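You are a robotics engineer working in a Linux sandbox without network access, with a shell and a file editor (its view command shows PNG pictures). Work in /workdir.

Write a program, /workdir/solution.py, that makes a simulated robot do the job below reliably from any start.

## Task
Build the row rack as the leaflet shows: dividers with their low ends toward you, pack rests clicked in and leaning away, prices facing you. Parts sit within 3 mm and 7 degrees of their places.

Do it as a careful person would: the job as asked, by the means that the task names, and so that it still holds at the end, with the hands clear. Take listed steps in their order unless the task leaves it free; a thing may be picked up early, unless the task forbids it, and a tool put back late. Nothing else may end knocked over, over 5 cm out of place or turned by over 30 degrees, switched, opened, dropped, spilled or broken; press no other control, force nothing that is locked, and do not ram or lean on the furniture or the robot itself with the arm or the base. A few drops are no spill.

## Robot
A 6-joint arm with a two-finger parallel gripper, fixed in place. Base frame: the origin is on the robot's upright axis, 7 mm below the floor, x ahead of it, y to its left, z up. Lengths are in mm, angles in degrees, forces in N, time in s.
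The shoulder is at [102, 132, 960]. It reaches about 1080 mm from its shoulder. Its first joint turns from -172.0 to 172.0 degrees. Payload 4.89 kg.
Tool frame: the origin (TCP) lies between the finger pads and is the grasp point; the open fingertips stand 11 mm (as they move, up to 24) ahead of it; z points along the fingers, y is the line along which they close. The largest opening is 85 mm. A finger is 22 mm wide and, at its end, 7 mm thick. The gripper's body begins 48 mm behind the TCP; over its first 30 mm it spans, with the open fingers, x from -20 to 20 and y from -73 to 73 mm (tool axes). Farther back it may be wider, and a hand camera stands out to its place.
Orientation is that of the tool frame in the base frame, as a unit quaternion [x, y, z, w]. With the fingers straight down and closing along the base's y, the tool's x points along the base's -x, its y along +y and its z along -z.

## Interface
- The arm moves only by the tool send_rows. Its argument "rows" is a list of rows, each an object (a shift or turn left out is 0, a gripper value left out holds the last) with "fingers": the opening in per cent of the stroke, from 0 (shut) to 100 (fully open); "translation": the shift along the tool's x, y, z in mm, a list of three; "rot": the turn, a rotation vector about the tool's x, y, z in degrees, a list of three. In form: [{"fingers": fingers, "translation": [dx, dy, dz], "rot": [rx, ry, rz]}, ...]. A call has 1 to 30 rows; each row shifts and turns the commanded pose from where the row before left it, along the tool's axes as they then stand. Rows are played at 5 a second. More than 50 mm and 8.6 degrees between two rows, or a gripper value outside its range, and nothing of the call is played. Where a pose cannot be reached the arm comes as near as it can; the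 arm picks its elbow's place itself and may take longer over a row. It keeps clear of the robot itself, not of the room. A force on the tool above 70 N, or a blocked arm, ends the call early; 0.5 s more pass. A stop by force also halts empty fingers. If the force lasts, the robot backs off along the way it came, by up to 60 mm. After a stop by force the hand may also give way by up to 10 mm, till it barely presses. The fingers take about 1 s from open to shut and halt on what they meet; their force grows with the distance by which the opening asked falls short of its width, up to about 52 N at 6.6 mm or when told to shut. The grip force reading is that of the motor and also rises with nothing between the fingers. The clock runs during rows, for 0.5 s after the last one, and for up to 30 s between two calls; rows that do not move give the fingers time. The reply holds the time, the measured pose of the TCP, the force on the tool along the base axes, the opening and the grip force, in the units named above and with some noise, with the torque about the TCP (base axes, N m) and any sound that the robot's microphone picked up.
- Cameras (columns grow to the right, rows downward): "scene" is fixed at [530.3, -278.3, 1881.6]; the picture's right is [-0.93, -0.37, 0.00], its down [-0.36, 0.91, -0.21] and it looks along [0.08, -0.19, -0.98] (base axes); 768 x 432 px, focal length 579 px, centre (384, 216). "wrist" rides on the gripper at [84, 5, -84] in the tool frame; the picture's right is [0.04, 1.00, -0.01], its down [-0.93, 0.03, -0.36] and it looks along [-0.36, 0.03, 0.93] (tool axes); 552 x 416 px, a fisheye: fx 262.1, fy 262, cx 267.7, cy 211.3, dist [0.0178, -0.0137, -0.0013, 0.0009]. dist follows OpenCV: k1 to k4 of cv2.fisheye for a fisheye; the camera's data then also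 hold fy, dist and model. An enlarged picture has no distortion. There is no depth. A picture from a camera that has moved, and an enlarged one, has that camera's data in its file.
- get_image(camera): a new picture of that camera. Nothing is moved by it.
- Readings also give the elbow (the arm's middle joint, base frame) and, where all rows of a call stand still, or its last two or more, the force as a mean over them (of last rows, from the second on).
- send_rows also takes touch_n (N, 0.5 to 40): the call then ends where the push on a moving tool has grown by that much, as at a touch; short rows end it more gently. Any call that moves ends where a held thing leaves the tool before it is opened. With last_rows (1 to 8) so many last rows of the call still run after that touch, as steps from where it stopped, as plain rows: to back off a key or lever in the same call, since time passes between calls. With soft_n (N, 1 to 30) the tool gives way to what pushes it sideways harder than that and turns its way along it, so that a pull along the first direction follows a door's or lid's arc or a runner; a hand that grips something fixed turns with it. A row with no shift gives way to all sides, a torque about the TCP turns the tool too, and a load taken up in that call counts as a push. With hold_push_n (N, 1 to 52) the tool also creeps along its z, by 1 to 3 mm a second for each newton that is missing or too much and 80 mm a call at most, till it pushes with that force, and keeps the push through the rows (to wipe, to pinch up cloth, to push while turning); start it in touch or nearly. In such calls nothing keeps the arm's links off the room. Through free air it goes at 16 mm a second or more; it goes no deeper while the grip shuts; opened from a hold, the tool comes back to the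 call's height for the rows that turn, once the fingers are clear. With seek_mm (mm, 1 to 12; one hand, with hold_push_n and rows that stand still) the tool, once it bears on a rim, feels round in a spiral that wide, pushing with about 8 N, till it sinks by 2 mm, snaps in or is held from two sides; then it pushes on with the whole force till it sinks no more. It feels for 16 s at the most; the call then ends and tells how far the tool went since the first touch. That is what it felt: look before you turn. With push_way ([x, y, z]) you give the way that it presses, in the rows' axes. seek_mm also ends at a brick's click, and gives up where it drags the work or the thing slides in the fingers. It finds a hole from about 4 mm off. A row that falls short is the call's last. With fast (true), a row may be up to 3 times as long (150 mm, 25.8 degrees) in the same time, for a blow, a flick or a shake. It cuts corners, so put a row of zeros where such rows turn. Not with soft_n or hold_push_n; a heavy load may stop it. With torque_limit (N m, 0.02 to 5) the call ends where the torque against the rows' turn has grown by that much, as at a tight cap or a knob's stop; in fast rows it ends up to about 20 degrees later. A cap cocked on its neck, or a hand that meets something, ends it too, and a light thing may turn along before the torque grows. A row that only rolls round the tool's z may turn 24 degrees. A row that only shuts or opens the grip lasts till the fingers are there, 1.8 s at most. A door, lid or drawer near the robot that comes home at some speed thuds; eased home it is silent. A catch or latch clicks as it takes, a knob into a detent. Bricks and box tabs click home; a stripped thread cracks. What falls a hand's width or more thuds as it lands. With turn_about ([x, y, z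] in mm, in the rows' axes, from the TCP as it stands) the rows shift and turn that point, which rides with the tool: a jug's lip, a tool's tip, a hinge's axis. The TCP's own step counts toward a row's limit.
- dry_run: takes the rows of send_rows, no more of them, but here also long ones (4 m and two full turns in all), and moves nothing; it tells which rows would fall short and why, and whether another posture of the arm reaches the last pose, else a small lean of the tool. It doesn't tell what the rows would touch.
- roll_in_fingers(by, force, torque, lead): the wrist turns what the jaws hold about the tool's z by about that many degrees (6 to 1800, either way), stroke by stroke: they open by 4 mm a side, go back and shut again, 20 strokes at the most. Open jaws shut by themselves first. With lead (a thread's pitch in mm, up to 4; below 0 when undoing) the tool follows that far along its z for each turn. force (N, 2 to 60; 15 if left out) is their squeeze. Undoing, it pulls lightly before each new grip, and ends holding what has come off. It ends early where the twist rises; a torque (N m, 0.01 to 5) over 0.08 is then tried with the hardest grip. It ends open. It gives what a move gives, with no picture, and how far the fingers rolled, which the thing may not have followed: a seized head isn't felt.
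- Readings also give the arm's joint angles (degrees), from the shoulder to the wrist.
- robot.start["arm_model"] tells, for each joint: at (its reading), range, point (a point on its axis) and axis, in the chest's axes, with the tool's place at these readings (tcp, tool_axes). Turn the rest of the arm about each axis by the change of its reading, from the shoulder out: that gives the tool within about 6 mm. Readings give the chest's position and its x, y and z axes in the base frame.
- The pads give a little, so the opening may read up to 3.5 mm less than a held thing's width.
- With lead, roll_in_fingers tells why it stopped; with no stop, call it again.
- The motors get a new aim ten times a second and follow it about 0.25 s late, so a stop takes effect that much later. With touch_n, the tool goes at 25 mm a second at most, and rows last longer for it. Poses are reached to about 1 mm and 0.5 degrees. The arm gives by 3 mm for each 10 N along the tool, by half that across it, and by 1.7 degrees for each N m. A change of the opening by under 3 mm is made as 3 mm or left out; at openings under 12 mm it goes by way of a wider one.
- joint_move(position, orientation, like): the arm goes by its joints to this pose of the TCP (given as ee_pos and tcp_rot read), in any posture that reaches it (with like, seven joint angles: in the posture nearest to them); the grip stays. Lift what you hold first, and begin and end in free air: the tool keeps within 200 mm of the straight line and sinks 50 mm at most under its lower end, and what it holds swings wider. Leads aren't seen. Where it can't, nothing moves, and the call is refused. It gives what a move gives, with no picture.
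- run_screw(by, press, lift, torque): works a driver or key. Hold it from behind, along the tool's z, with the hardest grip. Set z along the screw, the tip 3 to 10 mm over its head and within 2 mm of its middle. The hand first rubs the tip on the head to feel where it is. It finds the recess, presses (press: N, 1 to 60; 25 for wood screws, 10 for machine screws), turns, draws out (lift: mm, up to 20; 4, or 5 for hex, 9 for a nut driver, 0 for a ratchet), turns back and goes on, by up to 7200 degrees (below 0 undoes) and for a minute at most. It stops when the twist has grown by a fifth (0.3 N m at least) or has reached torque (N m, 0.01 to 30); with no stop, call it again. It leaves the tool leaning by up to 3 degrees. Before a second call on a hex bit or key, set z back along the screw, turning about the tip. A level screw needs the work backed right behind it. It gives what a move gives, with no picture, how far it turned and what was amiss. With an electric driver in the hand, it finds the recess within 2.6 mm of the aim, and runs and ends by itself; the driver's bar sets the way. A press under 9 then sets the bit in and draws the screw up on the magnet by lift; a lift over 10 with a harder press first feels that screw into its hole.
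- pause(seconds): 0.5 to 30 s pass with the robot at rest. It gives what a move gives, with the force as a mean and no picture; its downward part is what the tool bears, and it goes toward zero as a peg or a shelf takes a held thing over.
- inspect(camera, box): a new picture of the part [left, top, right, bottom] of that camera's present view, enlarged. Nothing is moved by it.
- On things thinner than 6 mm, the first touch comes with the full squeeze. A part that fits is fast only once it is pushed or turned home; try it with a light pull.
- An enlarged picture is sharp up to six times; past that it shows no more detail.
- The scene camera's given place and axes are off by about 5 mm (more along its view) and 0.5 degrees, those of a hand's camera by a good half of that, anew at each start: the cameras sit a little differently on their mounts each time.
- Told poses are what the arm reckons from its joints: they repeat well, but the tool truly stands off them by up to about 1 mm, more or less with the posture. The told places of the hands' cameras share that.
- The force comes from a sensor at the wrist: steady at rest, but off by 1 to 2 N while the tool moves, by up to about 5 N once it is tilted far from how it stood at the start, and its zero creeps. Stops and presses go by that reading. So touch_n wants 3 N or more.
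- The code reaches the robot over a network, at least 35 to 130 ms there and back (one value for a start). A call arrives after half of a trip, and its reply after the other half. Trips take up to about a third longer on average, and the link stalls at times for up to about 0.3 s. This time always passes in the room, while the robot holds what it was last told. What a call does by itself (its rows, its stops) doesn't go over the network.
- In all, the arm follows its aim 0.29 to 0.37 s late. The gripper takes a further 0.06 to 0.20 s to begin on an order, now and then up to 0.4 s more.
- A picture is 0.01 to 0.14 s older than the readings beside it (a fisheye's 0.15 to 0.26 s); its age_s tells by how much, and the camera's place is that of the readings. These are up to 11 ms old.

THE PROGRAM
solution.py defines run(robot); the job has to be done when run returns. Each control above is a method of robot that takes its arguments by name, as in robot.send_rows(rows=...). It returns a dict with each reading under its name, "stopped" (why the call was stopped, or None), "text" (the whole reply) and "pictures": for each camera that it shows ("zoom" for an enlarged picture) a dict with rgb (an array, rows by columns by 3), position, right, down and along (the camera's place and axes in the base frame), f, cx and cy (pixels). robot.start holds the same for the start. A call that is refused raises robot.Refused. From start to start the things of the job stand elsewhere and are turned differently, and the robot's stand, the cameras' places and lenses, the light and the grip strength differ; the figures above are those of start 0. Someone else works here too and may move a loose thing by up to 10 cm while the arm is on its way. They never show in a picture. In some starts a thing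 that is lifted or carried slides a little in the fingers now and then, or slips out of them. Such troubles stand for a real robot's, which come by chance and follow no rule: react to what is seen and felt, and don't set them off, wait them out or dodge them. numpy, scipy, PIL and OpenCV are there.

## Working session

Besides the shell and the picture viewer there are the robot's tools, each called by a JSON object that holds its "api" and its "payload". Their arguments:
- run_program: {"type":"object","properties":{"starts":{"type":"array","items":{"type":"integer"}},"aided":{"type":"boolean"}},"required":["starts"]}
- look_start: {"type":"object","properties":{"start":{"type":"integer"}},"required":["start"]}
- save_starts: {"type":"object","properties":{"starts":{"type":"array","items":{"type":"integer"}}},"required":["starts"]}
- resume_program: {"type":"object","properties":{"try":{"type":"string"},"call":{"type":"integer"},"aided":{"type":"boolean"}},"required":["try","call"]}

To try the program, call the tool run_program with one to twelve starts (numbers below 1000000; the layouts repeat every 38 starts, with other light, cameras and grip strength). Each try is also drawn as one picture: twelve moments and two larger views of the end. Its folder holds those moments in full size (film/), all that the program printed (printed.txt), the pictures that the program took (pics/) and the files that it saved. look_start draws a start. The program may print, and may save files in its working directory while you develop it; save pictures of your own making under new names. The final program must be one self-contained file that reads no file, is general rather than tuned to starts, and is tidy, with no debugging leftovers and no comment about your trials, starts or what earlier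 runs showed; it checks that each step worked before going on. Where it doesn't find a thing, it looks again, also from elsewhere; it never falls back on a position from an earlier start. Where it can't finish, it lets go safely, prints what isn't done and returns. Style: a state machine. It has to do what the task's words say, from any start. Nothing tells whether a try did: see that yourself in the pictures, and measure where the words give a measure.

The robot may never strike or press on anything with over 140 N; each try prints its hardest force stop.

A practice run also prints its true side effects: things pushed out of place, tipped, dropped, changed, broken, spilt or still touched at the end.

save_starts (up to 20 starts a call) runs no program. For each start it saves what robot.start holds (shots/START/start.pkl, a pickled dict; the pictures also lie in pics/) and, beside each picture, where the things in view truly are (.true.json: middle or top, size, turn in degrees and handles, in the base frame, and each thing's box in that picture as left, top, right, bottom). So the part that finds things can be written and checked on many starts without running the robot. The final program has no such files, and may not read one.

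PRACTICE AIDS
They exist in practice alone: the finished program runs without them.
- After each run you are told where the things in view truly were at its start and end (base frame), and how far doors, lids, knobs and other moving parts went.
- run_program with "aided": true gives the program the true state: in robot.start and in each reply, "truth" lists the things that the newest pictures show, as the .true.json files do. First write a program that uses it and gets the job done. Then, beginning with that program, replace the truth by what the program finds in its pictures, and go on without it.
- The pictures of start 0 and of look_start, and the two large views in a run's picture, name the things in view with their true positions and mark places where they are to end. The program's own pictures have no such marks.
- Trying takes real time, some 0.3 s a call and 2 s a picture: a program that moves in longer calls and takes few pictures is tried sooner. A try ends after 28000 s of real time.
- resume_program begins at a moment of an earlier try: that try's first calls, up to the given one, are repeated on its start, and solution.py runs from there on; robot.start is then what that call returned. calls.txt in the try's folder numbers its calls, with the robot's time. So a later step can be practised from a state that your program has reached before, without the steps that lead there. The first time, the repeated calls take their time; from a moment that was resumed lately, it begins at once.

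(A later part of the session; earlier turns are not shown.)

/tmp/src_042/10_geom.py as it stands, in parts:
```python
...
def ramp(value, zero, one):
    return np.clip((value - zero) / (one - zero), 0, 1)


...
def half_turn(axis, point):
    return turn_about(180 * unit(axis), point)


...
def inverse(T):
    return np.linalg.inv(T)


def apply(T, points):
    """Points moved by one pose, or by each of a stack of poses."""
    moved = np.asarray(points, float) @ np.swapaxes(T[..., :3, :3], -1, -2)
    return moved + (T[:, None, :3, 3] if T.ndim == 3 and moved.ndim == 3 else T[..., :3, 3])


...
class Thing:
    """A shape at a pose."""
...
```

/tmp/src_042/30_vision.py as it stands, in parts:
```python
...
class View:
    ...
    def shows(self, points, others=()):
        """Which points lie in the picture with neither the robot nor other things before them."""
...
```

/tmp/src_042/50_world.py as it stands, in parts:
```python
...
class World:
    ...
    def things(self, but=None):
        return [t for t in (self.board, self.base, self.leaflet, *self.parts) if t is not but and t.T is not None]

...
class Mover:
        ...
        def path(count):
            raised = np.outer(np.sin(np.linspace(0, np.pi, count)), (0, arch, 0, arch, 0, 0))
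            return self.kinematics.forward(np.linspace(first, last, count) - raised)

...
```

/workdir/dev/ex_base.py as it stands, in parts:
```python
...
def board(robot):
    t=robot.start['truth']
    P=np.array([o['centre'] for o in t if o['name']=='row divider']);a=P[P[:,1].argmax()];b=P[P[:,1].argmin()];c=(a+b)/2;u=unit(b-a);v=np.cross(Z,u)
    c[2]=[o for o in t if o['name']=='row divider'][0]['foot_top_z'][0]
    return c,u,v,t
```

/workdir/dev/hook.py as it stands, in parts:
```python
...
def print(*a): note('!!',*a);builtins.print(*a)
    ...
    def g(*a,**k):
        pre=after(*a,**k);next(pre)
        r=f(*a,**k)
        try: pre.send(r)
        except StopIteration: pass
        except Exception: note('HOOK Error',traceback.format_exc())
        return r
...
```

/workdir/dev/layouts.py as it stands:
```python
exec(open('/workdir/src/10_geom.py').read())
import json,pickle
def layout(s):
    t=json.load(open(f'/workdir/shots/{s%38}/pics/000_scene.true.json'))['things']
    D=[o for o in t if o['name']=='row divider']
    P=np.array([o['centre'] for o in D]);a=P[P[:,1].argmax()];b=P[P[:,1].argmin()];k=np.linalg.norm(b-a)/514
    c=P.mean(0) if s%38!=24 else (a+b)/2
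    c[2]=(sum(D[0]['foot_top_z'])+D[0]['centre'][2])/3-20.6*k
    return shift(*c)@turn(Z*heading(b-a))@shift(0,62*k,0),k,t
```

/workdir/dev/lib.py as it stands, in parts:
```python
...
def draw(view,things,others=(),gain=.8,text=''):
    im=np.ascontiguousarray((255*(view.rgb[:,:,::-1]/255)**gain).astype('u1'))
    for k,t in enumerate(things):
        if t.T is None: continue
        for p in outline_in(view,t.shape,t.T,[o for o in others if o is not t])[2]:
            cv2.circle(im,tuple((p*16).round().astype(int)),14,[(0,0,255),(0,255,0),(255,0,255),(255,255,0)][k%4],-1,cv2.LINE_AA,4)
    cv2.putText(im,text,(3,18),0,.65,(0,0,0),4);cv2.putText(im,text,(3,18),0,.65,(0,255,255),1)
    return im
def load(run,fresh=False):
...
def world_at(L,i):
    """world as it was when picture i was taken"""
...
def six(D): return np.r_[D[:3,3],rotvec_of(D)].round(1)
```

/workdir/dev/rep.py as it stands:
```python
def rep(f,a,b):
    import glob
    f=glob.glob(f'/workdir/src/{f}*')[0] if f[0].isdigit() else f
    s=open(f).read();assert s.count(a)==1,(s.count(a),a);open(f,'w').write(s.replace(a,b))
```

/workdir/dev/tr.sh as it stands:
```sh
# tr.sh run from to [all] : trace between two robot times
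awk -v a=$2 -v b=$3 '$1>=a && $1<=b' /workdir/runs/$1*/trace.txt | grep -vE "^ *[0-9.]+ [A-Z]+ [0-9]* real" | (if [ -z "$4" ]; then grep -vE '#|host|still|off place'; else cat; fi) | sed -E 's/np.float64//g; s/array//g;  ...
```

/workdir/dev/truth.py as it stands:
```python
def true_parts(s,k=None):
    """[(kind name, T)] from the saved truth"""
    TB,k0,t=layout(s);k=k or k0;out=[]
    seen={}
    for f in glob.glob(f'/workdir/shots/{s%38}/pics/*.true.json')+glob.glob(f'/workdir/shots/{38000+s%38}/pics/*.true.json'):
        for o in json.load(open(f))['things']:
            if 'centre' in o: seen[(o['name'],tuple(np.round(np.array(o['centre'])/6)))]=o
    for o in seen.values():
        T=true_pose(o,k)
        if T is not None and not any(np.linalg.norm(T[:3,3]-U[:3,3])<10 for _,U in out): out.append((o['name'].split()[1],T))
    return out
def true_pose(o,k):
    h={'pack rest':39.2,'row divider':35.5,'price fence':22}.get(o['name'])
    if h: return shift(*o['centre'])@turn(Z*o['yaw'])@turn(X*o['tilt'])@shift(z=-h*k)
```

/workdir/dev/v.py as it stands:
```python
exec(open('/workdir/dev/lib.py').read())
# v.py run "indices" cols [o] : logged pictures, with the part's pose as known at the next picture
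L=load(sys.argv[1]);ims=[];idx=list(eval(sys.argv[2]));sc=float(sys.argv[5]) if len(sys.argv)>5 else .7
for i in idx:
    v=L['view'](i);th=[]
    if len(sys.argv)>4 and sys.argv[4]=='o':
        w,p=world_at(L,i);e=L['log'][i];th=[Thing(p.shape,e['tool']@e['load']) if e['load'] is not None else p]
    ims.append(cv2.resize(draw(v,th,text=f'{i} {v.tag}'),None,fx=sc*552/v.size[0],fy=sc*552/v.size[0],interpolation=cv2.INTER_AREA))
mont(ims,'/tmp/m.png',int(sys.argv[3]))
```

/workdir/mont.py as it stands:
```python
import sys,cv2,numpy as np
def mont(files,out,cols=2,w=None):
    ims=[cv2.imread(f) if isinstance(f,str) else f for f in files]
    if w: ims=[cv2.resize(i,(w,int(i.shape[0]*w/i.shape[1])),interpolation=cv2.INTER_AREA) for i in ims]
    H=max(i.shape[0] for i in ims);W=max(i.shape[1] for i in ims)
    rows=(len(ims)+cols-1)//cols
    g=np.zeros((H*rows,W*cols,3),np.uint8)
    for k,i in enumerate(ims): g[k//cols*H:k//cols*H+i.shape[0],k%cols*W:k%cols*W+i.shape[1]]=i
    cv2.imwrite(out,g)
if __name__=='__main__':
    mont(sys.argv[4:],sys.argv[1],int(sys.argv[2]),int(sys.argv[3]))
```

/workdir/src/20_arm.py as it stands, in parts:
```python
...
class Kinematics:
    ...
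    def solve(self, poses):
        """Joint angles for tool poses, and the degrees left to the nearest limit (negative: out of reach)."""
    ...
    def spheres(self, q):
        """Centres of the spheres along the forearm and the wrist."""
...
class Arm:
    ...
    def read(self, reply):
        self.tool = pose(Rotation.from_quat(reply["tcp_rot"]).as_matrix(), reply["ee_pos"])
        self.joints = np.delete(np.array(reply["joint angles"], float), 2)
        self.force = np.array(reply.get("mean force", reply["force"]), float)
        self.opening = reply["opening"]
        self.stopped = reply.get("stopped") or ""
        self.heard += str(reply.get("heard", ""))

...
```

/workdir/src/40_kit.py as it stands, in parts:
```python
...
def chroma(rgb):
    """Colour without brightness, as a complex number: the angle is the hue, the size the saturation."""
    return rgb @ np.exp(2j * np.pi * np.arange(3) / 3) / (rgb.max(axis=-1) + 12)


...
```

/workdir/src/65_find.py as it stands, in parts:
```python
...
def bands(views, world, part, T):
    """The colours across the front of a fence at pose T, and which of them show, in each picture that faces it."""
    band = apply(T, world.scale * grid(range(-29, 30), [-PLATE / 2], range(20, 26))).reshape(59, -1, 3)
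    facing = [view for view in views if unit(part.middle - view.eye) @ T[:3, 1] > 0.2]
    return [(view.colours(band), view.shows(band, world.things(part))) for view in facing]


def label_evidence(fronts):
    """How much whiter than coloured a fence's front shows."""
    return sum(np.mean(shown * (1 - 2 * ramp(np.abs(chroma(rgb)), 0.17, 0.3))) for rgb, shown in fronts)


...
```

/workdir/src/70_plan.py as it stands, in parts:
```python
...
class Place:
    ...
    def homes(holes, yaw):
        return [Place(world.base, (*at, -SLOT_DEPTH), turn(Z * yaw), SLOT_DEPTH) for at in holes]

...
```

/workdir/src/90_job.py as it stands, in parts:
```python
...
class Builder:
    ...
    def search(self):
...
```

```bash
cd /workdir && awk '$1>925 && $1<1410' runs/043_start152015/trace.txt | grep -E "match|off place|lower" | tr -s ' ' | cut -c1-100 | head -30; grep -E "blocked" runs/043_start152028/printed.txt runs/043_start152028/calls.txt | head -3; python - <<'E'
exec(open('/workdir/dev/lib.py').read())
L=load('043_start152015');ii=[i for i,e in enumerate(L['log']) if e['part']==9 and e['tag']=='locate'][3:9];ims=[]
for k,i in enumerate(ii):
    w,p=world_at(L,ii[k//3*3+2]+1);ims.append(draw(L['view'](i),[w.parts[9],Thing(p.shape,w.parts[9].homes[0].T)],w.things(w.parts[9]),text=str(i)))
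mont(ims,'/tmp/m.png',3)
E
```

```text
 939.7 lower True [-0.9 0. -0.6 0.2 -0.4 0.5]
 954.7 match 0.73 [161, 162, 163] [103.2 -51.7 -10.6 0.6 -0.1 0.3] vs guess [ 0.8 0.2 -2.9 0.4 0.3 -
 954.7 off place [ 0. 0.6 -0.4 0.3 1. -179.7]
 988.6 lower True [-0.2 0.2 -0.3 0.1 0.1 0.1]
1002.2 match 0.72 [166, 167, 168] [102.6 -51.7 -10.8 1. -0.2 -0.1] vs guess [-0.2 0.3 -0.4 0.9 -0.4 
1002.2 off place [ -0.4 0.8 -0.6 -0.3 -1.6 179.9]
1044.0 lower True [ 1.1 -0.2 -0.6 0.3 0.7 0.4]
1059.2 match 0.72 [171, 172, 173] [103.8 -52. -10.6 0.4 -0.1 0.2] vs guess [-0.5 -0.3 -2.8 0.1 -0.9 
1059.2 off place [ 0.6 0.6 -0.5 0.2 0.7 -179.9]
1092.1 lower True [-0.3 0.5 -0.4 0. 0. -0. ]
1105.6 match 0.73 [176, 177, 178] [102.9 -52. -10.4 0.6 -0.1 -0.2] vs guess [-0.3 0.1 0.1 0.6 -0.2 -
1105.6 off place [ -0.1 0.5 -0.4 -0.2 -1. 179.9]
1139.5 lower True [ 0.1 0.1 -0.4 0.2 0.1 0.4]
1153.1 match 0.73 [181, 182, 183] [103.4 -52.1 -10.6 0.7 -0. 0.2] vs guess [-0.2 0.2 -0.2 0.5 -0.1 -
1153.1 off place [ 0.2 0.4 -0.5 0.1 1.1 -179.7]
1186.0 lower True [-0.1 -0. -0.6 -0. -0.1 0.1]
1199.2 match 0.72 [186, 187, 188] [102.8 -52.2 -10.5 0.8 -0.1 -0.1] vs guess [-0.3 0.3 0.1 0.9 -0.1 
1199.2 off place [ -0.3 0.5 -0.5 -0.2 -1.3 179.9]
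1239.1 lower True [-0.1 0.2 -0.6 -0.4 -0.1 0.1]
1252.9 match 0.75 [191, 192, 193] [103. -51.9 -10.6 0.5 -0.1 -0.1] vs guess [-0.4 0.5 0.1 0.9 -0.1 -
1252.9 off place [ -0.1 0.7 -0.5 -0.2 -0.9 179.9]
1292.5 lower True [ 0.8 0.3 -0.3 0.1 0.4 -0.3]
1307.7 match 0.74 [196, 197, 198] [103.5 -52.2 -10.4 0.6 -0. 0.3] vs guess [-0.7 -0.1 -2.6 0.3 -0.4 
1307.7 off place [ 0.4 0.4 -0.4 0.1 0.9 -179.8]
1340.8 lower True [ 0.6 0.3 -0.6 0. 0. -0.1]
1354.7 match 0.76 [201, 202, 203] [103.6 -52.4 -10.5 0.1 -0. -0.3] vs guess [-0.5 -0.2 0.1 0.1 -0.1 
1354.7 off place [ 0.4 0.1 -0.5 -0.1 -0.1 179.6]
1388.3 lower True [ 0.3 0.4 -0.5 0.2 0.1 -0.1]
1401.7 match 0.73 [206, 207, 208] [103.4 -52.2 -10.7 0.5 -0.1 -0.2] vs guess [-0.3 -0.1 -0.2 0.3 -0.
1401.7 off place [ -0.2 0.5 -0.7 -0.2 -0.8 179.8]
```

View /tmp/m.png

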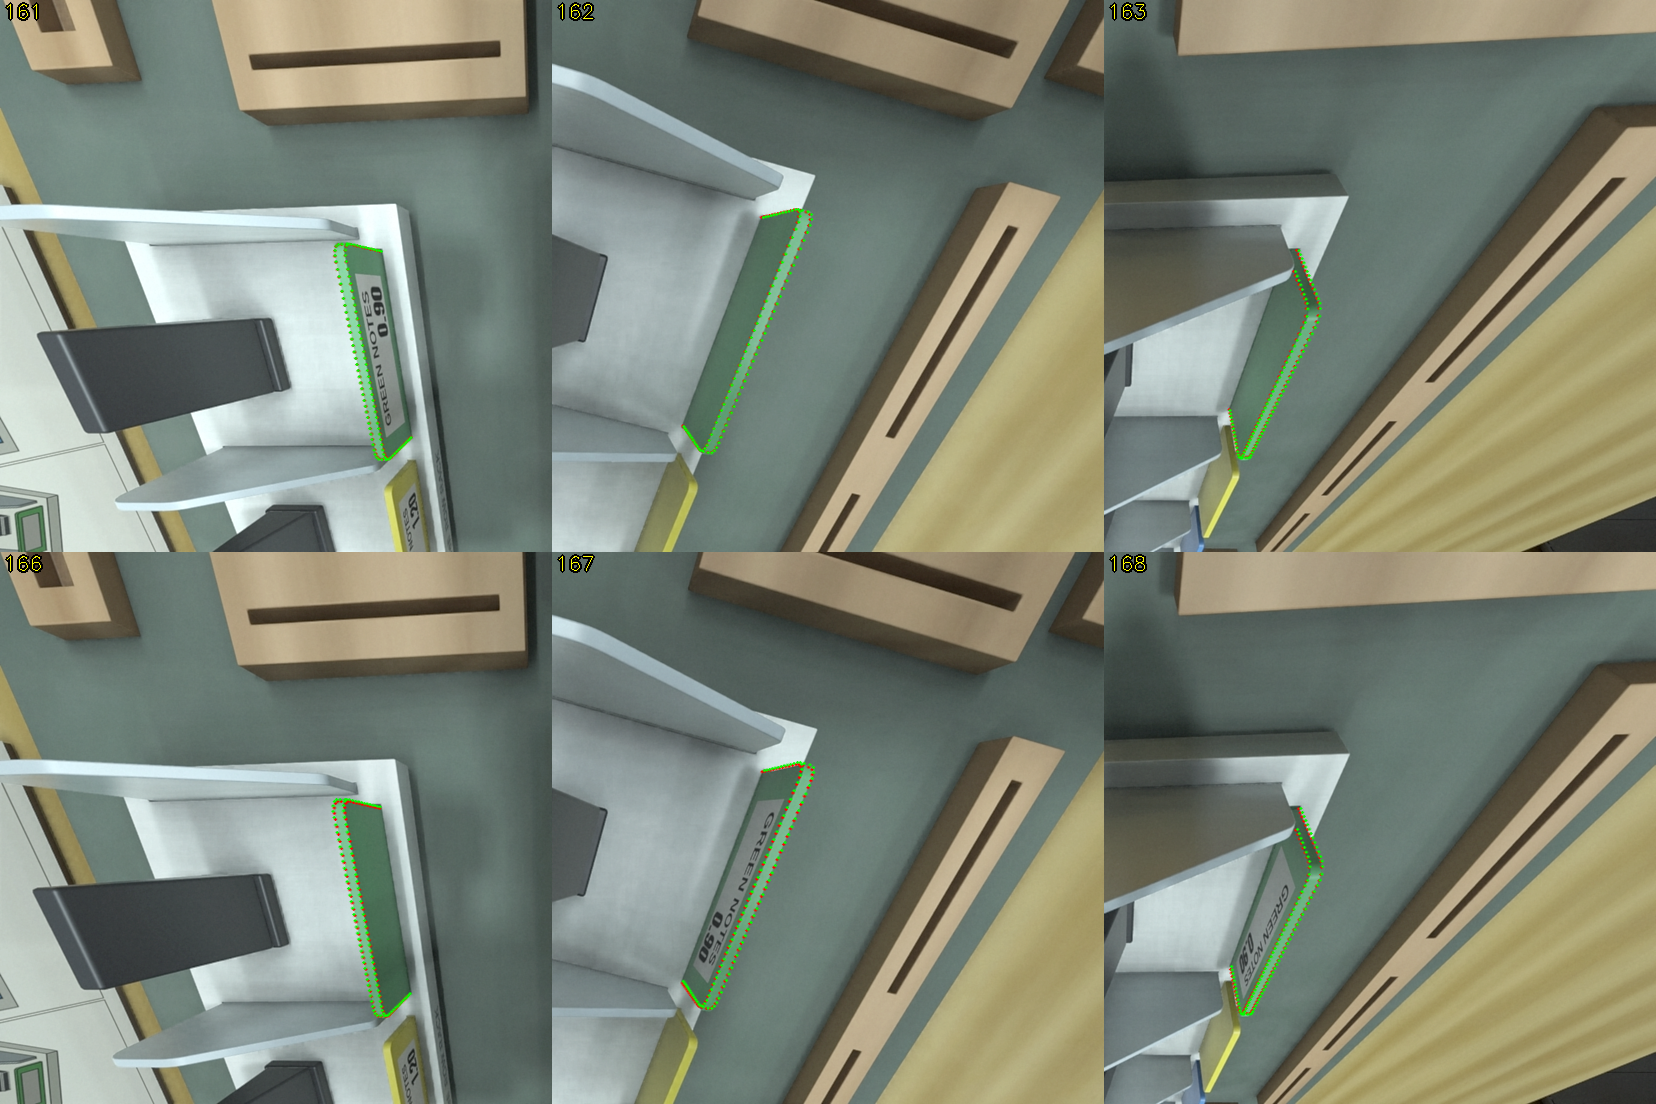

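```bash
cd /workdir && cat > dev/t_print.py <<'E'
exec(open('/workdir/dev/lib.py').read())
D=[]
for d in sorted(sum((glob.glob(f'/workdir/runs/{r}*') for r in sys.argv[2:]),[])):
    try: L=load(os.path.basename(d));log=L['log'];i0=next(i for i,e in enumerate(log) if e['tag']=='locate');w,_=world_at(L,i0)
    except Exception as e: print(d,e);continue
    for i in range(3,len(log)):
        e=log[i-1];n=log[i];k=e['part']
        if k in(7,8,9) and e['tag'] in('locate','search') and (n['tag'] not in('locate','search') or n['part']!=k):
            if '042_start152001' in d and k==8 and i>159: continue
            for q,T in zip(w.parts,n['world'][2]): q.T=T
            p=w.parts[k]
            if p.T is not None:
                vs=list(map(L['view'],range(i-3,i)))
                D.append((os.path.basename(d),i-3,k,[bands(vs,w,p,T) for T in(p.T,p.T@half_turn(Z,p.shape.middle))]))
pickle.dump(D,open(sys.argv[1],'wb'))
E
(python dev/t_print.py /tmp/a.pk 042 038 037 043 & python dev/t_print.py /tmp/b.pk 040 039 033 032; wait)
cat > dev/t_print2.py <<'E'
exec(open('/workdir/dev/lib.py').read())
D=pickle.load(open('/tmp/a.pk','rb'))+pickle.load(open('/tmp/b.pk','rb'))
def pr(rgb,s):
    ok=s[2:]&s[:-2];g=rgb.mean(axis=-1)+12
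    return (np.abs(np.log(g[2:]/g[:-2]))*ok).mean()
F=[];B=[]
for d,i,k,(f,b) in D:
    if '043_start152015' in d and k==9 and i>163: continue
    for out,side in((F,f),(B,b)):
        out+=[(round(pr(r,s),3),round(s.mean(),2),round(np.median(abs(chroma(r[s]))),2),d[:3]+d[9:],i,k) for r,s in side if s.mean()>.3]
print(len(D),len(F),len(B));print('front',np.percentile([x[0] for x in F],[0,1,5,50])*100,'back',np.percentile([x[0] for x in B],[50,95,99,100])*100)
S=lambda xs:'\n'.join(' '.join(map(str,x)) for x in xs)
print(S(sorted(F)[:10]));print();print(S(sorted(B)[-10:]))
print('sat front',np.percentile([x[2] for x in F],[50,95,99,100]),'back',np.percentile([x[2] for x in B],[0,1,5,50]))
print('looks without front',[(d,i) for d,i,k,(f,b) in D if not any(s.mean()>.85 for r,s in f)])
E
python dev/t_print2.py
```

```text
646 821 1054
front [ 1.2   8.16 13.1  25.  ] back [ 1.8  3.7  4.4 28.6]
0.012 1.0 0.08 03776007 284 9
0.015 1.0 0.17 043152015 161 9
0.015 1.0 0.19 043152015 161 9
0.026 1.0 0.07 03776007 284 9
0.045 1.0 0.01 039114015 293 9
0.067 1.0 0.05 03376016 330 8
0.076 1.0 0.07 040114025 217 8
0.079 1.0 0.08 040114022 151 7
0.079 1.0 0.09 040114022 159 8
0.092 1.0 0.08 038114004 156 8

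0.045 1.0 0.29 03376036 275 9
0.045 1.0 0.35 040114033 151 7
0.045 1.0 0.36 039114016 162 9
0.045 1.0 0.7 042152002 154 8
0.049 1.0 0.38 042152030 169 9
0.049 1.0 0.39 040114029 159 9
0.05 1.0 0.68 03376036 248 8
0.054 1.0 0.38 038114030 165 9
0.056 1.0 0.39 03376036 270 9
0.286 1.0 0.04 043152015 161 9
sat front [0.07 0.16 0.24 0.3 ] back [0.04 0.18 0.22 0.38]
looks without front [('037_start76007', 239), ('037_start76007', 260), ('037_start76007', 264), ('037_start76007', 268), ('037_start76007', 275), ('037_start76020', 412), ('037_start76027', 216), ('037_start76027', 237), ('037_start76027', 241), ('038_start114007', 230), ('038_start114007', 253), ('038_start114009', 565), ('038_start114011', 179), ('038_start114019', 183), ('033_start76000', 234), ('033_start76000', 251), ('033_start76000', 255), ('033_start76000', 265), ('033_start76000', 269), ('033_start76000', 279), ('033_start76000', 283), ('033_start76000', 287), ('033_start76000', 291), ('033_start76000', 295), ('033_start76000', 299), ('033_start76000', 309), ('033_start76000', 316), ('033_start76000', 323), ('033_start76007', 343), ('033_start76007', 347), ('033_start76007', 351), ('033_start76007', 364), ('033_start76007', 368), ('033_start76007', 375), ('033_start76007', 379), ('033_start76009', 434), ('033_start76016', 355), ('033_start76016', 359), ('033_start76016', 384), ('033_start76016', 388), ('033_start76016', 392), ('033_start76016', 402), ('033_start76016', 406), ('033_start76016', 410), ('033_start76016', 420), ('033_start76016', 424), ('033_start76016', 428), ('033_start76016', 432), ('033_start76016', 445), ('033_start76020', 265), ('033_start76037', 152), ('039_start114000', 179), ('039_start114013', 154), ('040_start114031', 395)]
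```

```bash
cd /workdir && python - <<'E'
exec(open('dev/rep.py').read())
rep('65','''    """How much whiter than coloured a fence's front shows."""
    return sum(np.mean(shown * (1 - 2 * ramp(np.abs(chroma(rgb)), 0.17, 0.3))) for rgb, shown in fronts)
''','''    """How much more a fence's front shows printed and white than blank and coloured."""
    total = 0.0
    for rgb, shown in fronts:
        tone = np.log(rgb.mean(axis=-1) + 12)
        printed = ramp(np.mean(np.abs(tone[2:] - tone[:-2]) * (shown[2:] & shown[:-2])), 0.035, 0.09)
        total += np.mean(shown * (2 * printed + ramp(np.abs(chroma(rgb)), 0.25, 0.1) - 1.35))
    return total
''')
E
python - <<'E'
exec(open('/workdir/dev/lib.py').read())
D=pickle.load(open('/tmp/a.pk','rb'))+pickle.load(open('/tmp/b.pk','rb'))
m=sorted((round(label_evidence(f)-label_evidence(b),2),d,i,k,[round(s.mean(),1) for r,s in f],[round(s.mean(),1) for r,s in b]) for d,i,k,(f,b) in D)
print([(x[2],float(x[0])) for x in m if '043_start152015' in x[1] and x[3]==9])
for x in [x for x in m if '043_start152015' not in x[1]][:8]: print(*x[:4],np.array(x[4]),np.array(x[5]))
E
sh dev/tr.sh 043_start152028 150 666 a | grep -vE "host|still|match|load" | cut -c1-110 | awk '$1>600' | head -50; python dev/v.py 043_start152028 "119,122,123,126,130,142,145,149,152" 3
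```

```text
[(201, -3.49), (231, -3.47), (211, -3.46), (221, -3.46), (241, -3.46), (251, -3.46), (181, -3.43), (171, -3.42), (191, -3.42), (161, -3.41), (261, 3.67), (156, 4.15), (176, 4.63), (186, 4.63), (206, 4.63), (166, 4.64), (196, 4.64), (226, 4.64), (236, 4.64), (246, 4.64), (256, 4.64), (216, 4.65)]
-0.35 037_start76007 284 9 [1. 1.] [1.]
2.15 038_start114011 179 9 [] [1. 1.]
2.6 039_start114015 293 9 [1.] [1. 1.]
2.7 039_start114013 154 7 [] [1. 1.]
2.75 033_start76027 266 7 [1. 1.] [1.]
2.9 033_start76027 182 7 [1. 1.] [1.]
2.91 033_start76027 210 7 [1. 1.] [1.]
3.07 033_start76007 220 7 [1. 1.] [1.]
 606.9 plan 0 grip 14 w 4 cost 0 tilt 0 -> home [-150. 3. -10.] tilt 0 3.4s
 615.7 #435 12 {'touch_n': 6} [ 0.2 -0. -0.7] F [-0.2 0. 0.6] o 15.5 
 617.2 #436 1 [-0.1 0. -0.7] F [-0.4 0.9 0.6] o 3.7 
 619.0 #437 4 {'touch_n': 15} [ 0.3 -0.2 17.7] F [-0.2 -0.1 -0.8] o 3.7 
 619.0 took [ 0. 0. -0.7 0. -0. 0. ]
 629.3 #442 3 [ 0.8 -0.3 31.7] F [-0.1 0.2 0.2] o 3.7 
 631.0 #443 5 {'touch_n': 8} [ 0.7 0.1 13.5] F [-0.5 0. 0.5] o 3.7 
 632.5 #444 10 {'touch_n': 6} [-0.1 0.3 10.1] F [ 0.1 -0.2 1.1] o 3.7 st 5: the force on the tool ch 
 633.6 #445 2 {'touch_n': 8} [ 1.1 -1.1 13.2] F [ 0.3 0. -0.4] o 3.7 
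 635.0 #446 10 {'touch_n': 6} [-0. -1. 10.] F [0.3 0. 0.9] o 3.7 st 4: the force on the tool ch 
 636.1 #447 2 {'touch_n': 8} [-0. 0.6 13.6] F [-0.5 -0.2 -0.4] o 3.7 
 637.6 #448 10 {'touch_n': 6} [-0.1 1.1 9.7] F [0.4 0.6 0.2] o 3.7 st 5: the force on the tool ch 
 638.7 #449 2 {'touch_n': 8} [ 1.1 -0.5 14.3] F [-0.4 0.3 -0.7] o 3.7 
 640.0 #450 10 {'touch_n': 6} [ 0.6 -0.8 9.7] F [-0.3 0.7 0.6] o 3.7 st 4: the force on the tool ch 
 641.1 #451 2 {'touch_n': 8} [ 0. 0.7 14.4] F [-0.8 0.6 -0.1] o 3.7 
 642.6 #452 10 {'touch_n': 6} [-0.1 0.8 9.9] F [-0.2 0.3 1. ] o 3.7 st 5: the force on the tool ch 
 643.7 #453 2 {'touch_n': 8} [-0.1 -0.5 13.8] F [-0.3 0. -0.4] o 3.7 
 645.0 #454 10 {'touch_n': 6} [-0.2 -0.8 9.8] F [0.4 0. 1.3] o 3.7 st 4: the force on the tool ch 
 662.4 #455 5 {'hold_push_n': 9, 'seek_mm': 3} [ 1. -5.3 8.2] F [0.6 0.5 7.4] o 4.3 
 662.4 lower False [-6.6 -0.7 8. 0.5 1.3 -1.3]
 664.5 #456 7 [ 3.2 -6.2 44.5] F [-0.7 0.2 -0.9] o 3.7 
 664.5 !! PUT: the divider did not go in
```

View /tmp/m.png

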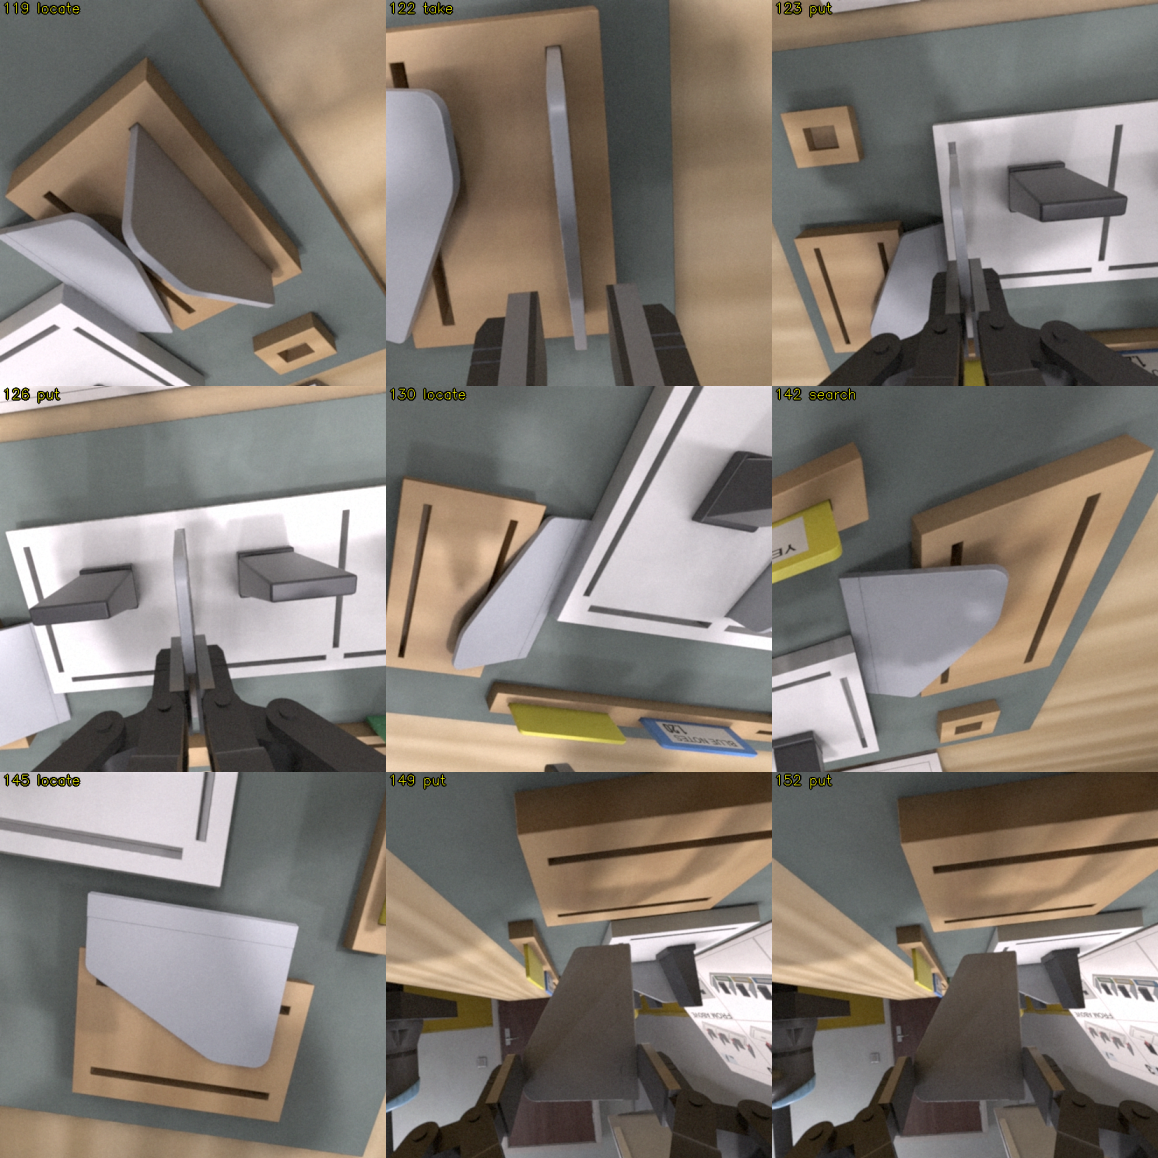

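```bash
cd /workdir && sed -n 1,28p src/70_plan.py; sed -n 48,56p src/70_plan.py; tail -22 runs/043_start152028/trace.txt | cut -c1-170 | head -12; tail -12 runs/043_start152028/calls.txt | cut -c1-260; python - <<'E'
exec(open('/workdir/dev/lib.py').read())
L=load('043_start152028');k=L['arm'].kinematics
for i in range(149,len(L['log'])):
    w,p=world_at(L,i);e=L['log'][i];B=inverse(w.board.T);T=B@e['tool'];print(i,e['tag'],T[:3,3],'z',T[:3,2],'x',T[:3,0],e['joints'],k.solve(e['tool'][None])[1])
print(apply(B,k.spheres(e['joints'][None])[0]).round(),apply(B,k.origin),six(B@w.leaflet.T))
f=sorted(glob.glob('/workdir/runs/043_start152028/film/*'));print(f[-4:])
E
```

```text
# --------------------------------------------------------------------------- planning how a part gets home
# A part that can't be set in with the grip that lifts it is put down on the way and taken anew: one hop each time.

HOVER = 40.0      # how far off a grip or a place the hand stops to look
HOP_COST = 70.0
LEANS = (0, -7, 7, -14, 14)   # a loose plate squares itself up to fingers that lean this much

Hop = collections.namedtuple("Hop", "cost tool grip place", defaults=(np.inf, None, None, None))


class Place:
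    """A pose for a part on the base or the board, sunk some depth into a hole."""

    def __init__(self, host, at, orientation, depth):
        scale = host.shape.scale
        self.host, self.local, self.depth = host, shift(*scale * np.array(at)) @ orientation, scale * depth

    @property
    def T(self):
        return self.host.T @ self.local

    @property
    def up(self):
        return self.host.T[:3, 2]


        slots = [(at, flip @ turn(Z * 90)) for at in DIVIDER_HOLDERS for flip in flips]
        slots += [(at, flip) for at in FENCE_HOLDERS for flip in flips if kind.name == "fence"]
        half = kind.shape.corners[:, 0].max()
        ends = [shift(-7, 0, half) @ turn(-Y * 90)] if kind.name == "divider" else [
            shift(-side * kind.shape.middle[2], 0, half) @ turn(Y * side * 90) for side in (-1, 1)]
        groups = [[Place(board, (*at, HOLDER_FLOOR), along @ stance, 12.3) for at, along in slots for stance in stances]
                  for stances in ([np.eye(4)], ends)]
    spots = sorted(grid(range(-150, 251, 100), (-240, -300), [TABLE_TOP]).tolist(), key=lambda at: abs(at[0] - 100))
    on_table = [(at, kind.lying) for at in spots] + [(at, [np.eye(4)]) for at in spots if kind.name == "pack rest"]
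 865.1      #575 6 {'touch_n': 8}  F [-0.7  0.6 -0.5] o 71.3 stopped in row 4: the arm was blocked (for 
 865.1 !! WITHDRAW: there is no clear way for the arm
 865.1 RETHINK 4 real 1639
 865.1 !! RETHINK: there is no clear way for the arm
 865.1 WITHDRAW 4 real 1640
 869.1      #576 6 {'touch_n': 8}  F [-0.5  0.3  0.2] o 71.3 stopped in row 2: the arm was blocked (for 
 869.1 !! WITHDRAW: there is no clear way for the arm
 869.1 ASIDE 4 real 1649
 869.1 !! ASIDE: there is no clear way for the arm
 869.1 WITHDRAW 4 real 1656
 874.8      #577 6 {'touch_n': 8}  F [-0.6  0.3 -0.4] o 71.3 stopped in row 2: the arm was blocked (for 
 874.8 !! WITHDRAW: there is no clear way for the arm
567 851.1 s inspect
568 852.6 s send_rows
569 854.4 s send_rows
570 855.6 s send_rows
571 857.5 s send_rows
572 857.7 s dry_run
573 861.6 s send_rows
574 861.7 s inspect
575 865.1 s send_rows
576 869.1 s send_rows
577 874.8 s send_rows
578 880.6 s send_rows
149 put [-225.3  -103.94   98.23] z [ 0.91  0.   -0.41] x [-0.41 -0.   -0.91] [ 54.2  66.2  37.8  47.9 132.3 155.5] [17.04]
150 rethink [  55.96 -205.14   79.74] z [-0.19 -0.74 -0.64] x [-0.97  0.25  0.  ] [ 9.2 32.5 97.4 80.4 81.  97.7] [59.6]
151 rethink [  55.96 -205.14   79.74] z [-0.19 -0.74 -0.64] x [-0.97  0.25  0.  ] [ 9.2 32.5 97.4 80.4 81.  97.7] [59.6]
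152 put [-224.31 -102.65   97.81] z [ 0.92 -0.01 -0.38] x [-0.38  0.   -0.92] [ 54.2  68.   35.   44.5 132.9 157.1] [15.42]
153 rethink [109.23  92.58 241.53] z [ 0.16 -0.27 -0.95] x [-0.47  0.82 -0.31] [ 12.1  43.9  47.9  75.8  99.  151.5] [20.92]
[[ 208. -330.  510.]
 [ 207. -262.  508.]
 [ 207. -194.  506.]
 [ 207. -126.  504.]
 [ 206.  -58.  502.]
 [ 206.   10.  500.]
 [ 206.   78.  498.]
 [ 139.   62.  498.]
 [  72.   47.  503.]
 [  72.  100.  488.]
 [  71.  158.  471.]] [ 208.66 -623.47  202.6 ] [  6.2 131.3 -20.   60.2   0.2   0.3]
['/workdir/runs/043_start152028/film/08_487s.png', '/workdir/runs/043_start152028/film/09_610s.png', '/workdir/runs/043_start152028/film/10_805s.png', '/workdir/runs/043_start152028/film/11_881s.png']
```

View /workdir/runs/043_start152028/film.png

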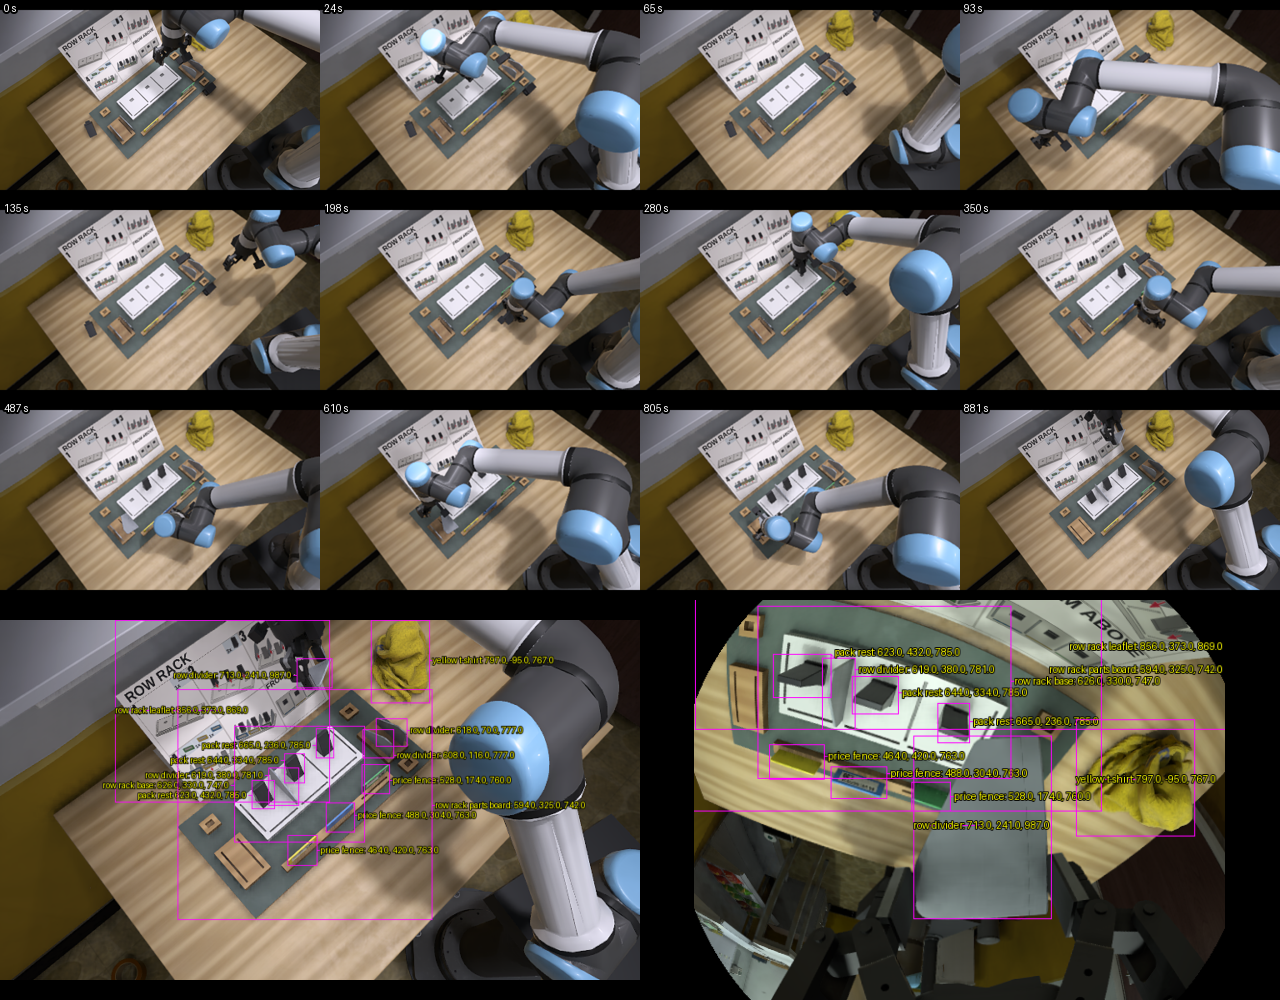

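```bash
cd /workdir && python - <<'E'
import glob,re
for f in sorted(glob.glob('runs/0[34]*/trace.txt')):
    cur=None
    for l in open(f):
        if ' plan ' in l: cur=l.split('plan')[1].strip() if re.search(r'w (4[3-6]|7[0-4]|69) ',l) else None;hs=[]
        elif cur and "'touch_n': 6}" in l and 'stopped' in l:
            m=re.search(r"\} \[(.*?)\]",l);hs.append(m.group(1).split()[2]) if m else 0
        elif cur and 'took' in l: hs=[]
        elif cur and 'seek' in l: hs.append('seek')
        elif cur and ' lower ' in l: print(f[5:8]+f[14:-10],re.sub(r' +',' ',cur[cur.index('w '):-5]),l.split()[2],*hs);hs=[]
E
```

```text
03376000 w 43 cost 80 tilt 48 -> stop [ -22. -141. 29.] tilt 42 True 14.1 14.3 2.2
03376003 w 74 cost 80 tilt 32 -> stop [-219. -72. 35.] tilt 58 True 2.3
03376007 w 45 cost 80 tilt 35 -> stop [ -99. -146. 30.] tilt 58 False 12.9 13.2 13. 13.4 13.1 13.6 seek
03376007 w 45 cost 80 tilt 35 -> stop [ -99. -146. 30.] tilt 58 False 9.6 seek
03376007 w 45 cost 80 tilt 35 -> stop [ -99. -146. 30.] tilt 58 False 13.7 14.1 13.5 14.1 13.7 13.7 seek
03376007 w 45 cost 80 tilt 35 -> stop [ -99. -146. 30.] tilt 58 False 13.2 13.3 13.3 13. 13.3 13.4 seek
03376007 w 45 cost 80 tilt 35 -> stop [ -99. -146. 30.] tilt 58 True 13.1 12.9 13.3 13.2 13.4 13.1 seek
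03376009 w 73 cost 79 tilt 0 -> stop [ 137. -278. -25.] tilt 0 True
03376009 w 73 cost 80 tilt 24 -> stop [-266. -71. 34.] tilt 66 True 14.1 14.1 0.3
03376016 w 70 cost 79 tilt 0 -> stop [ 19. -277. -24.] tilt 0 True
03376016 w 70 cost 80 tilt 16 -> stop [-206. -68. 33.] tilt 74 True 0.7
03376020 w 45 cost 80 tilt 39 -> stop [-266. -41. 30.] tilt 50 False 16.1
03376020 w 45 cost 80 tilt 39 -> stop [-266. -41. 30.] tilt 50 False 15.6
03376020 w 45 cost 80 tilt 39 -> stop [-266. -41. 30.] tilt 50 True 14.2 14.3 14.2 14.2 14.3 14.2 seek
03376023 w 70 cost 80 tilt 40 -> stop [206. -68. 33.] tilt 50 False 13.7 13.9 13.8 13.3
03376027 w 44 cost 80 tilt 32 -> stop [-141. -143. 29.] tilt 58 True 12.9 12.9 13.1 13.1 12.9 13.2 seek
03376027 w 44 cost 80 tilt 48 -> stop [ -97. -143. 29.] tilt 42 True 13.3 13.5 13.4 13.3 13.1 13.4 seek
03376028 w 70 cost 80 tilt 32 -> stop [-255. -68. 33.] tilt 58 True 13.5 14. 0.7
03376036 w 69 cost 80 tilt 25 -> stop [ 66. -265. -24.] tilt 40 True
03376036 w 69 cost 80 tilt 48 -> stop [-252. -68. 33.] tilt 42 True 12.8 12.8 12.8 12.9 13. 12.5 seek
03376037 w 43 cost 80 tilt 28 -> stop [ 138. -140. 29.] tilt 42 True 12.3 0.3
03776009 w 45 cost 79 tilt 0 -> stop [217. -41. 30.] tilt 90 False 15.3
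03776009 w 45 cost 79 tilt 0 -> stop [217. -41. 30.] tilt 90 True 14.2 13.8 14.2 13.9 13.8 13.8 seek
03776020 w 73 cost 80 tilt 32 -> stop [ 33. -280. -25.] tilt 32 True
03776020 w 73 cost 80 tilt 32 -> stop [-266. -71. 34.] tilt 58 True 14. 14.3 14.3 14.2 14.2 14.3 seek
03776020 w 73 cost 79 tilt 0 -> stop [217. -71. 34.] tilt 90 True 0.7
03776020 w 45 cost 80 tilt 22 -> stop [ 23. -148. 30.] tilt 42 True 0.8
03776020 w 45 cost 79 tilt 0 -> stop [217. -41. 30.] tilt 90 True 14.7 14.6 14.8 14.6 14.9 14.6 seek
03776023 w 70 cost 80 tilt 32 -> stop [-206. -68. 33.] tilt 58 True 13.7 13.6 13.6 13.6 13.9 13.7 seek
03776023 w 43 cost 80 tilt 48 -> stop [ 96. -141. 29.] tilt 42 True -0.1
03776027 w 71 cost 79 tilt 1 -> stop [-119. -281. -24.] tilt 0 True
03776027 w 71 cost 80 tilt 24 -> stop [-209. -69. 33.] tilt 66 True 0.3
03776027 w 44 cost 80 tilt 48 -> stop [ -97. -143. 29.] tilt 42  True 12.7 12.8 13.3 0.2
03776037 w 69 cost 79 tilt 0 -> stop [ 19. -276. -24.] tilt 0 True
03776037 w 69 cost 80 tilt 32 -> stop [-252. -67. 33.] tilt 58 True 13.8 0.5
03776037 w 43 cost 80 tilt 31 -> stop [ -22. -140. 29.] tilt 58  True 13.2 13.1 13.1 0.9
038114007 w 45 cost 80 tilt 40 -> stop [-144. -146. 30.] tilt 50 True 0.1
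038114009 w 73 cost 79 tilt 0 -> stop [216. -71. 34.] tilt 90 True 13.7 14.1 14. 13.9 13.4 13.9 seek
038114009 w 73 cost 80 tilt 48 -> stop [216. -71. 34.] tilt 42 False 16.6
038114009 w 73 cost 80 tilt 36 -> stop [216. -71. 34.] tilt 74 True 13.2 13.1 13.4 -0.4
039114000 w 43 cost 80 tilt 40 -> stop [206. -39. 29.] tilt 50 False 12.8 12.9 12.9 12.8 12.9 13. seek
039114015 w 45 cost 80 tilt 48 -> stop [213. -85. 30.] tilt 42 False 14. 14.3 14.6 14.3 14.3 14.5 seek
039114015 w 45 cost 80 tilt 40 -> stop [-213. -41. 30.] tilt 50 True 14.6 14.4 14.3 1.1
040114028 w 70 cost 80 tilt 24 -> stop [-208. -68. 33.] tilt 66 True 14.4 14.3 14.4 14.4 14.2 14.3 seek
040114031 w 44 cost 80 tilt 36 -> stop [-257. -40. 29.] tilt 42 False 14.9
040114031 w 44 cost 79 tilt 20 -> stop [257. -84. 29.] tilt 90 False 13.5 14.2 13.7 14.1 13.9 13.8 seek
040114031 w 44 cost 79 tilt 20 -> stop [257. -84. 29.] tilt 90 True 11.6 11.4 11.6 11.6 11.4 11.3 seek
042152009 w 73 cost 79 tilt 5 -> stop [216. -71. 34.] tilt 90 True 14. 13.9 13.9 13.9 13.9 13.9 seek
042152019 w 70 cost 79 tilt 0 -> stop [-253. -68. 33.] tilt 90 True 14.2 14.4 4.5
043152028 w 70 cost 80 tilt 24 -> stop [-208. -68. 33.] tilt 66 False 14.6 14.3 14.3 14.2 15.9
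043152028 w 70 cost 80 tilt 24 -> stop [-208. -68. 33.] tilt 66 False 14.7
```

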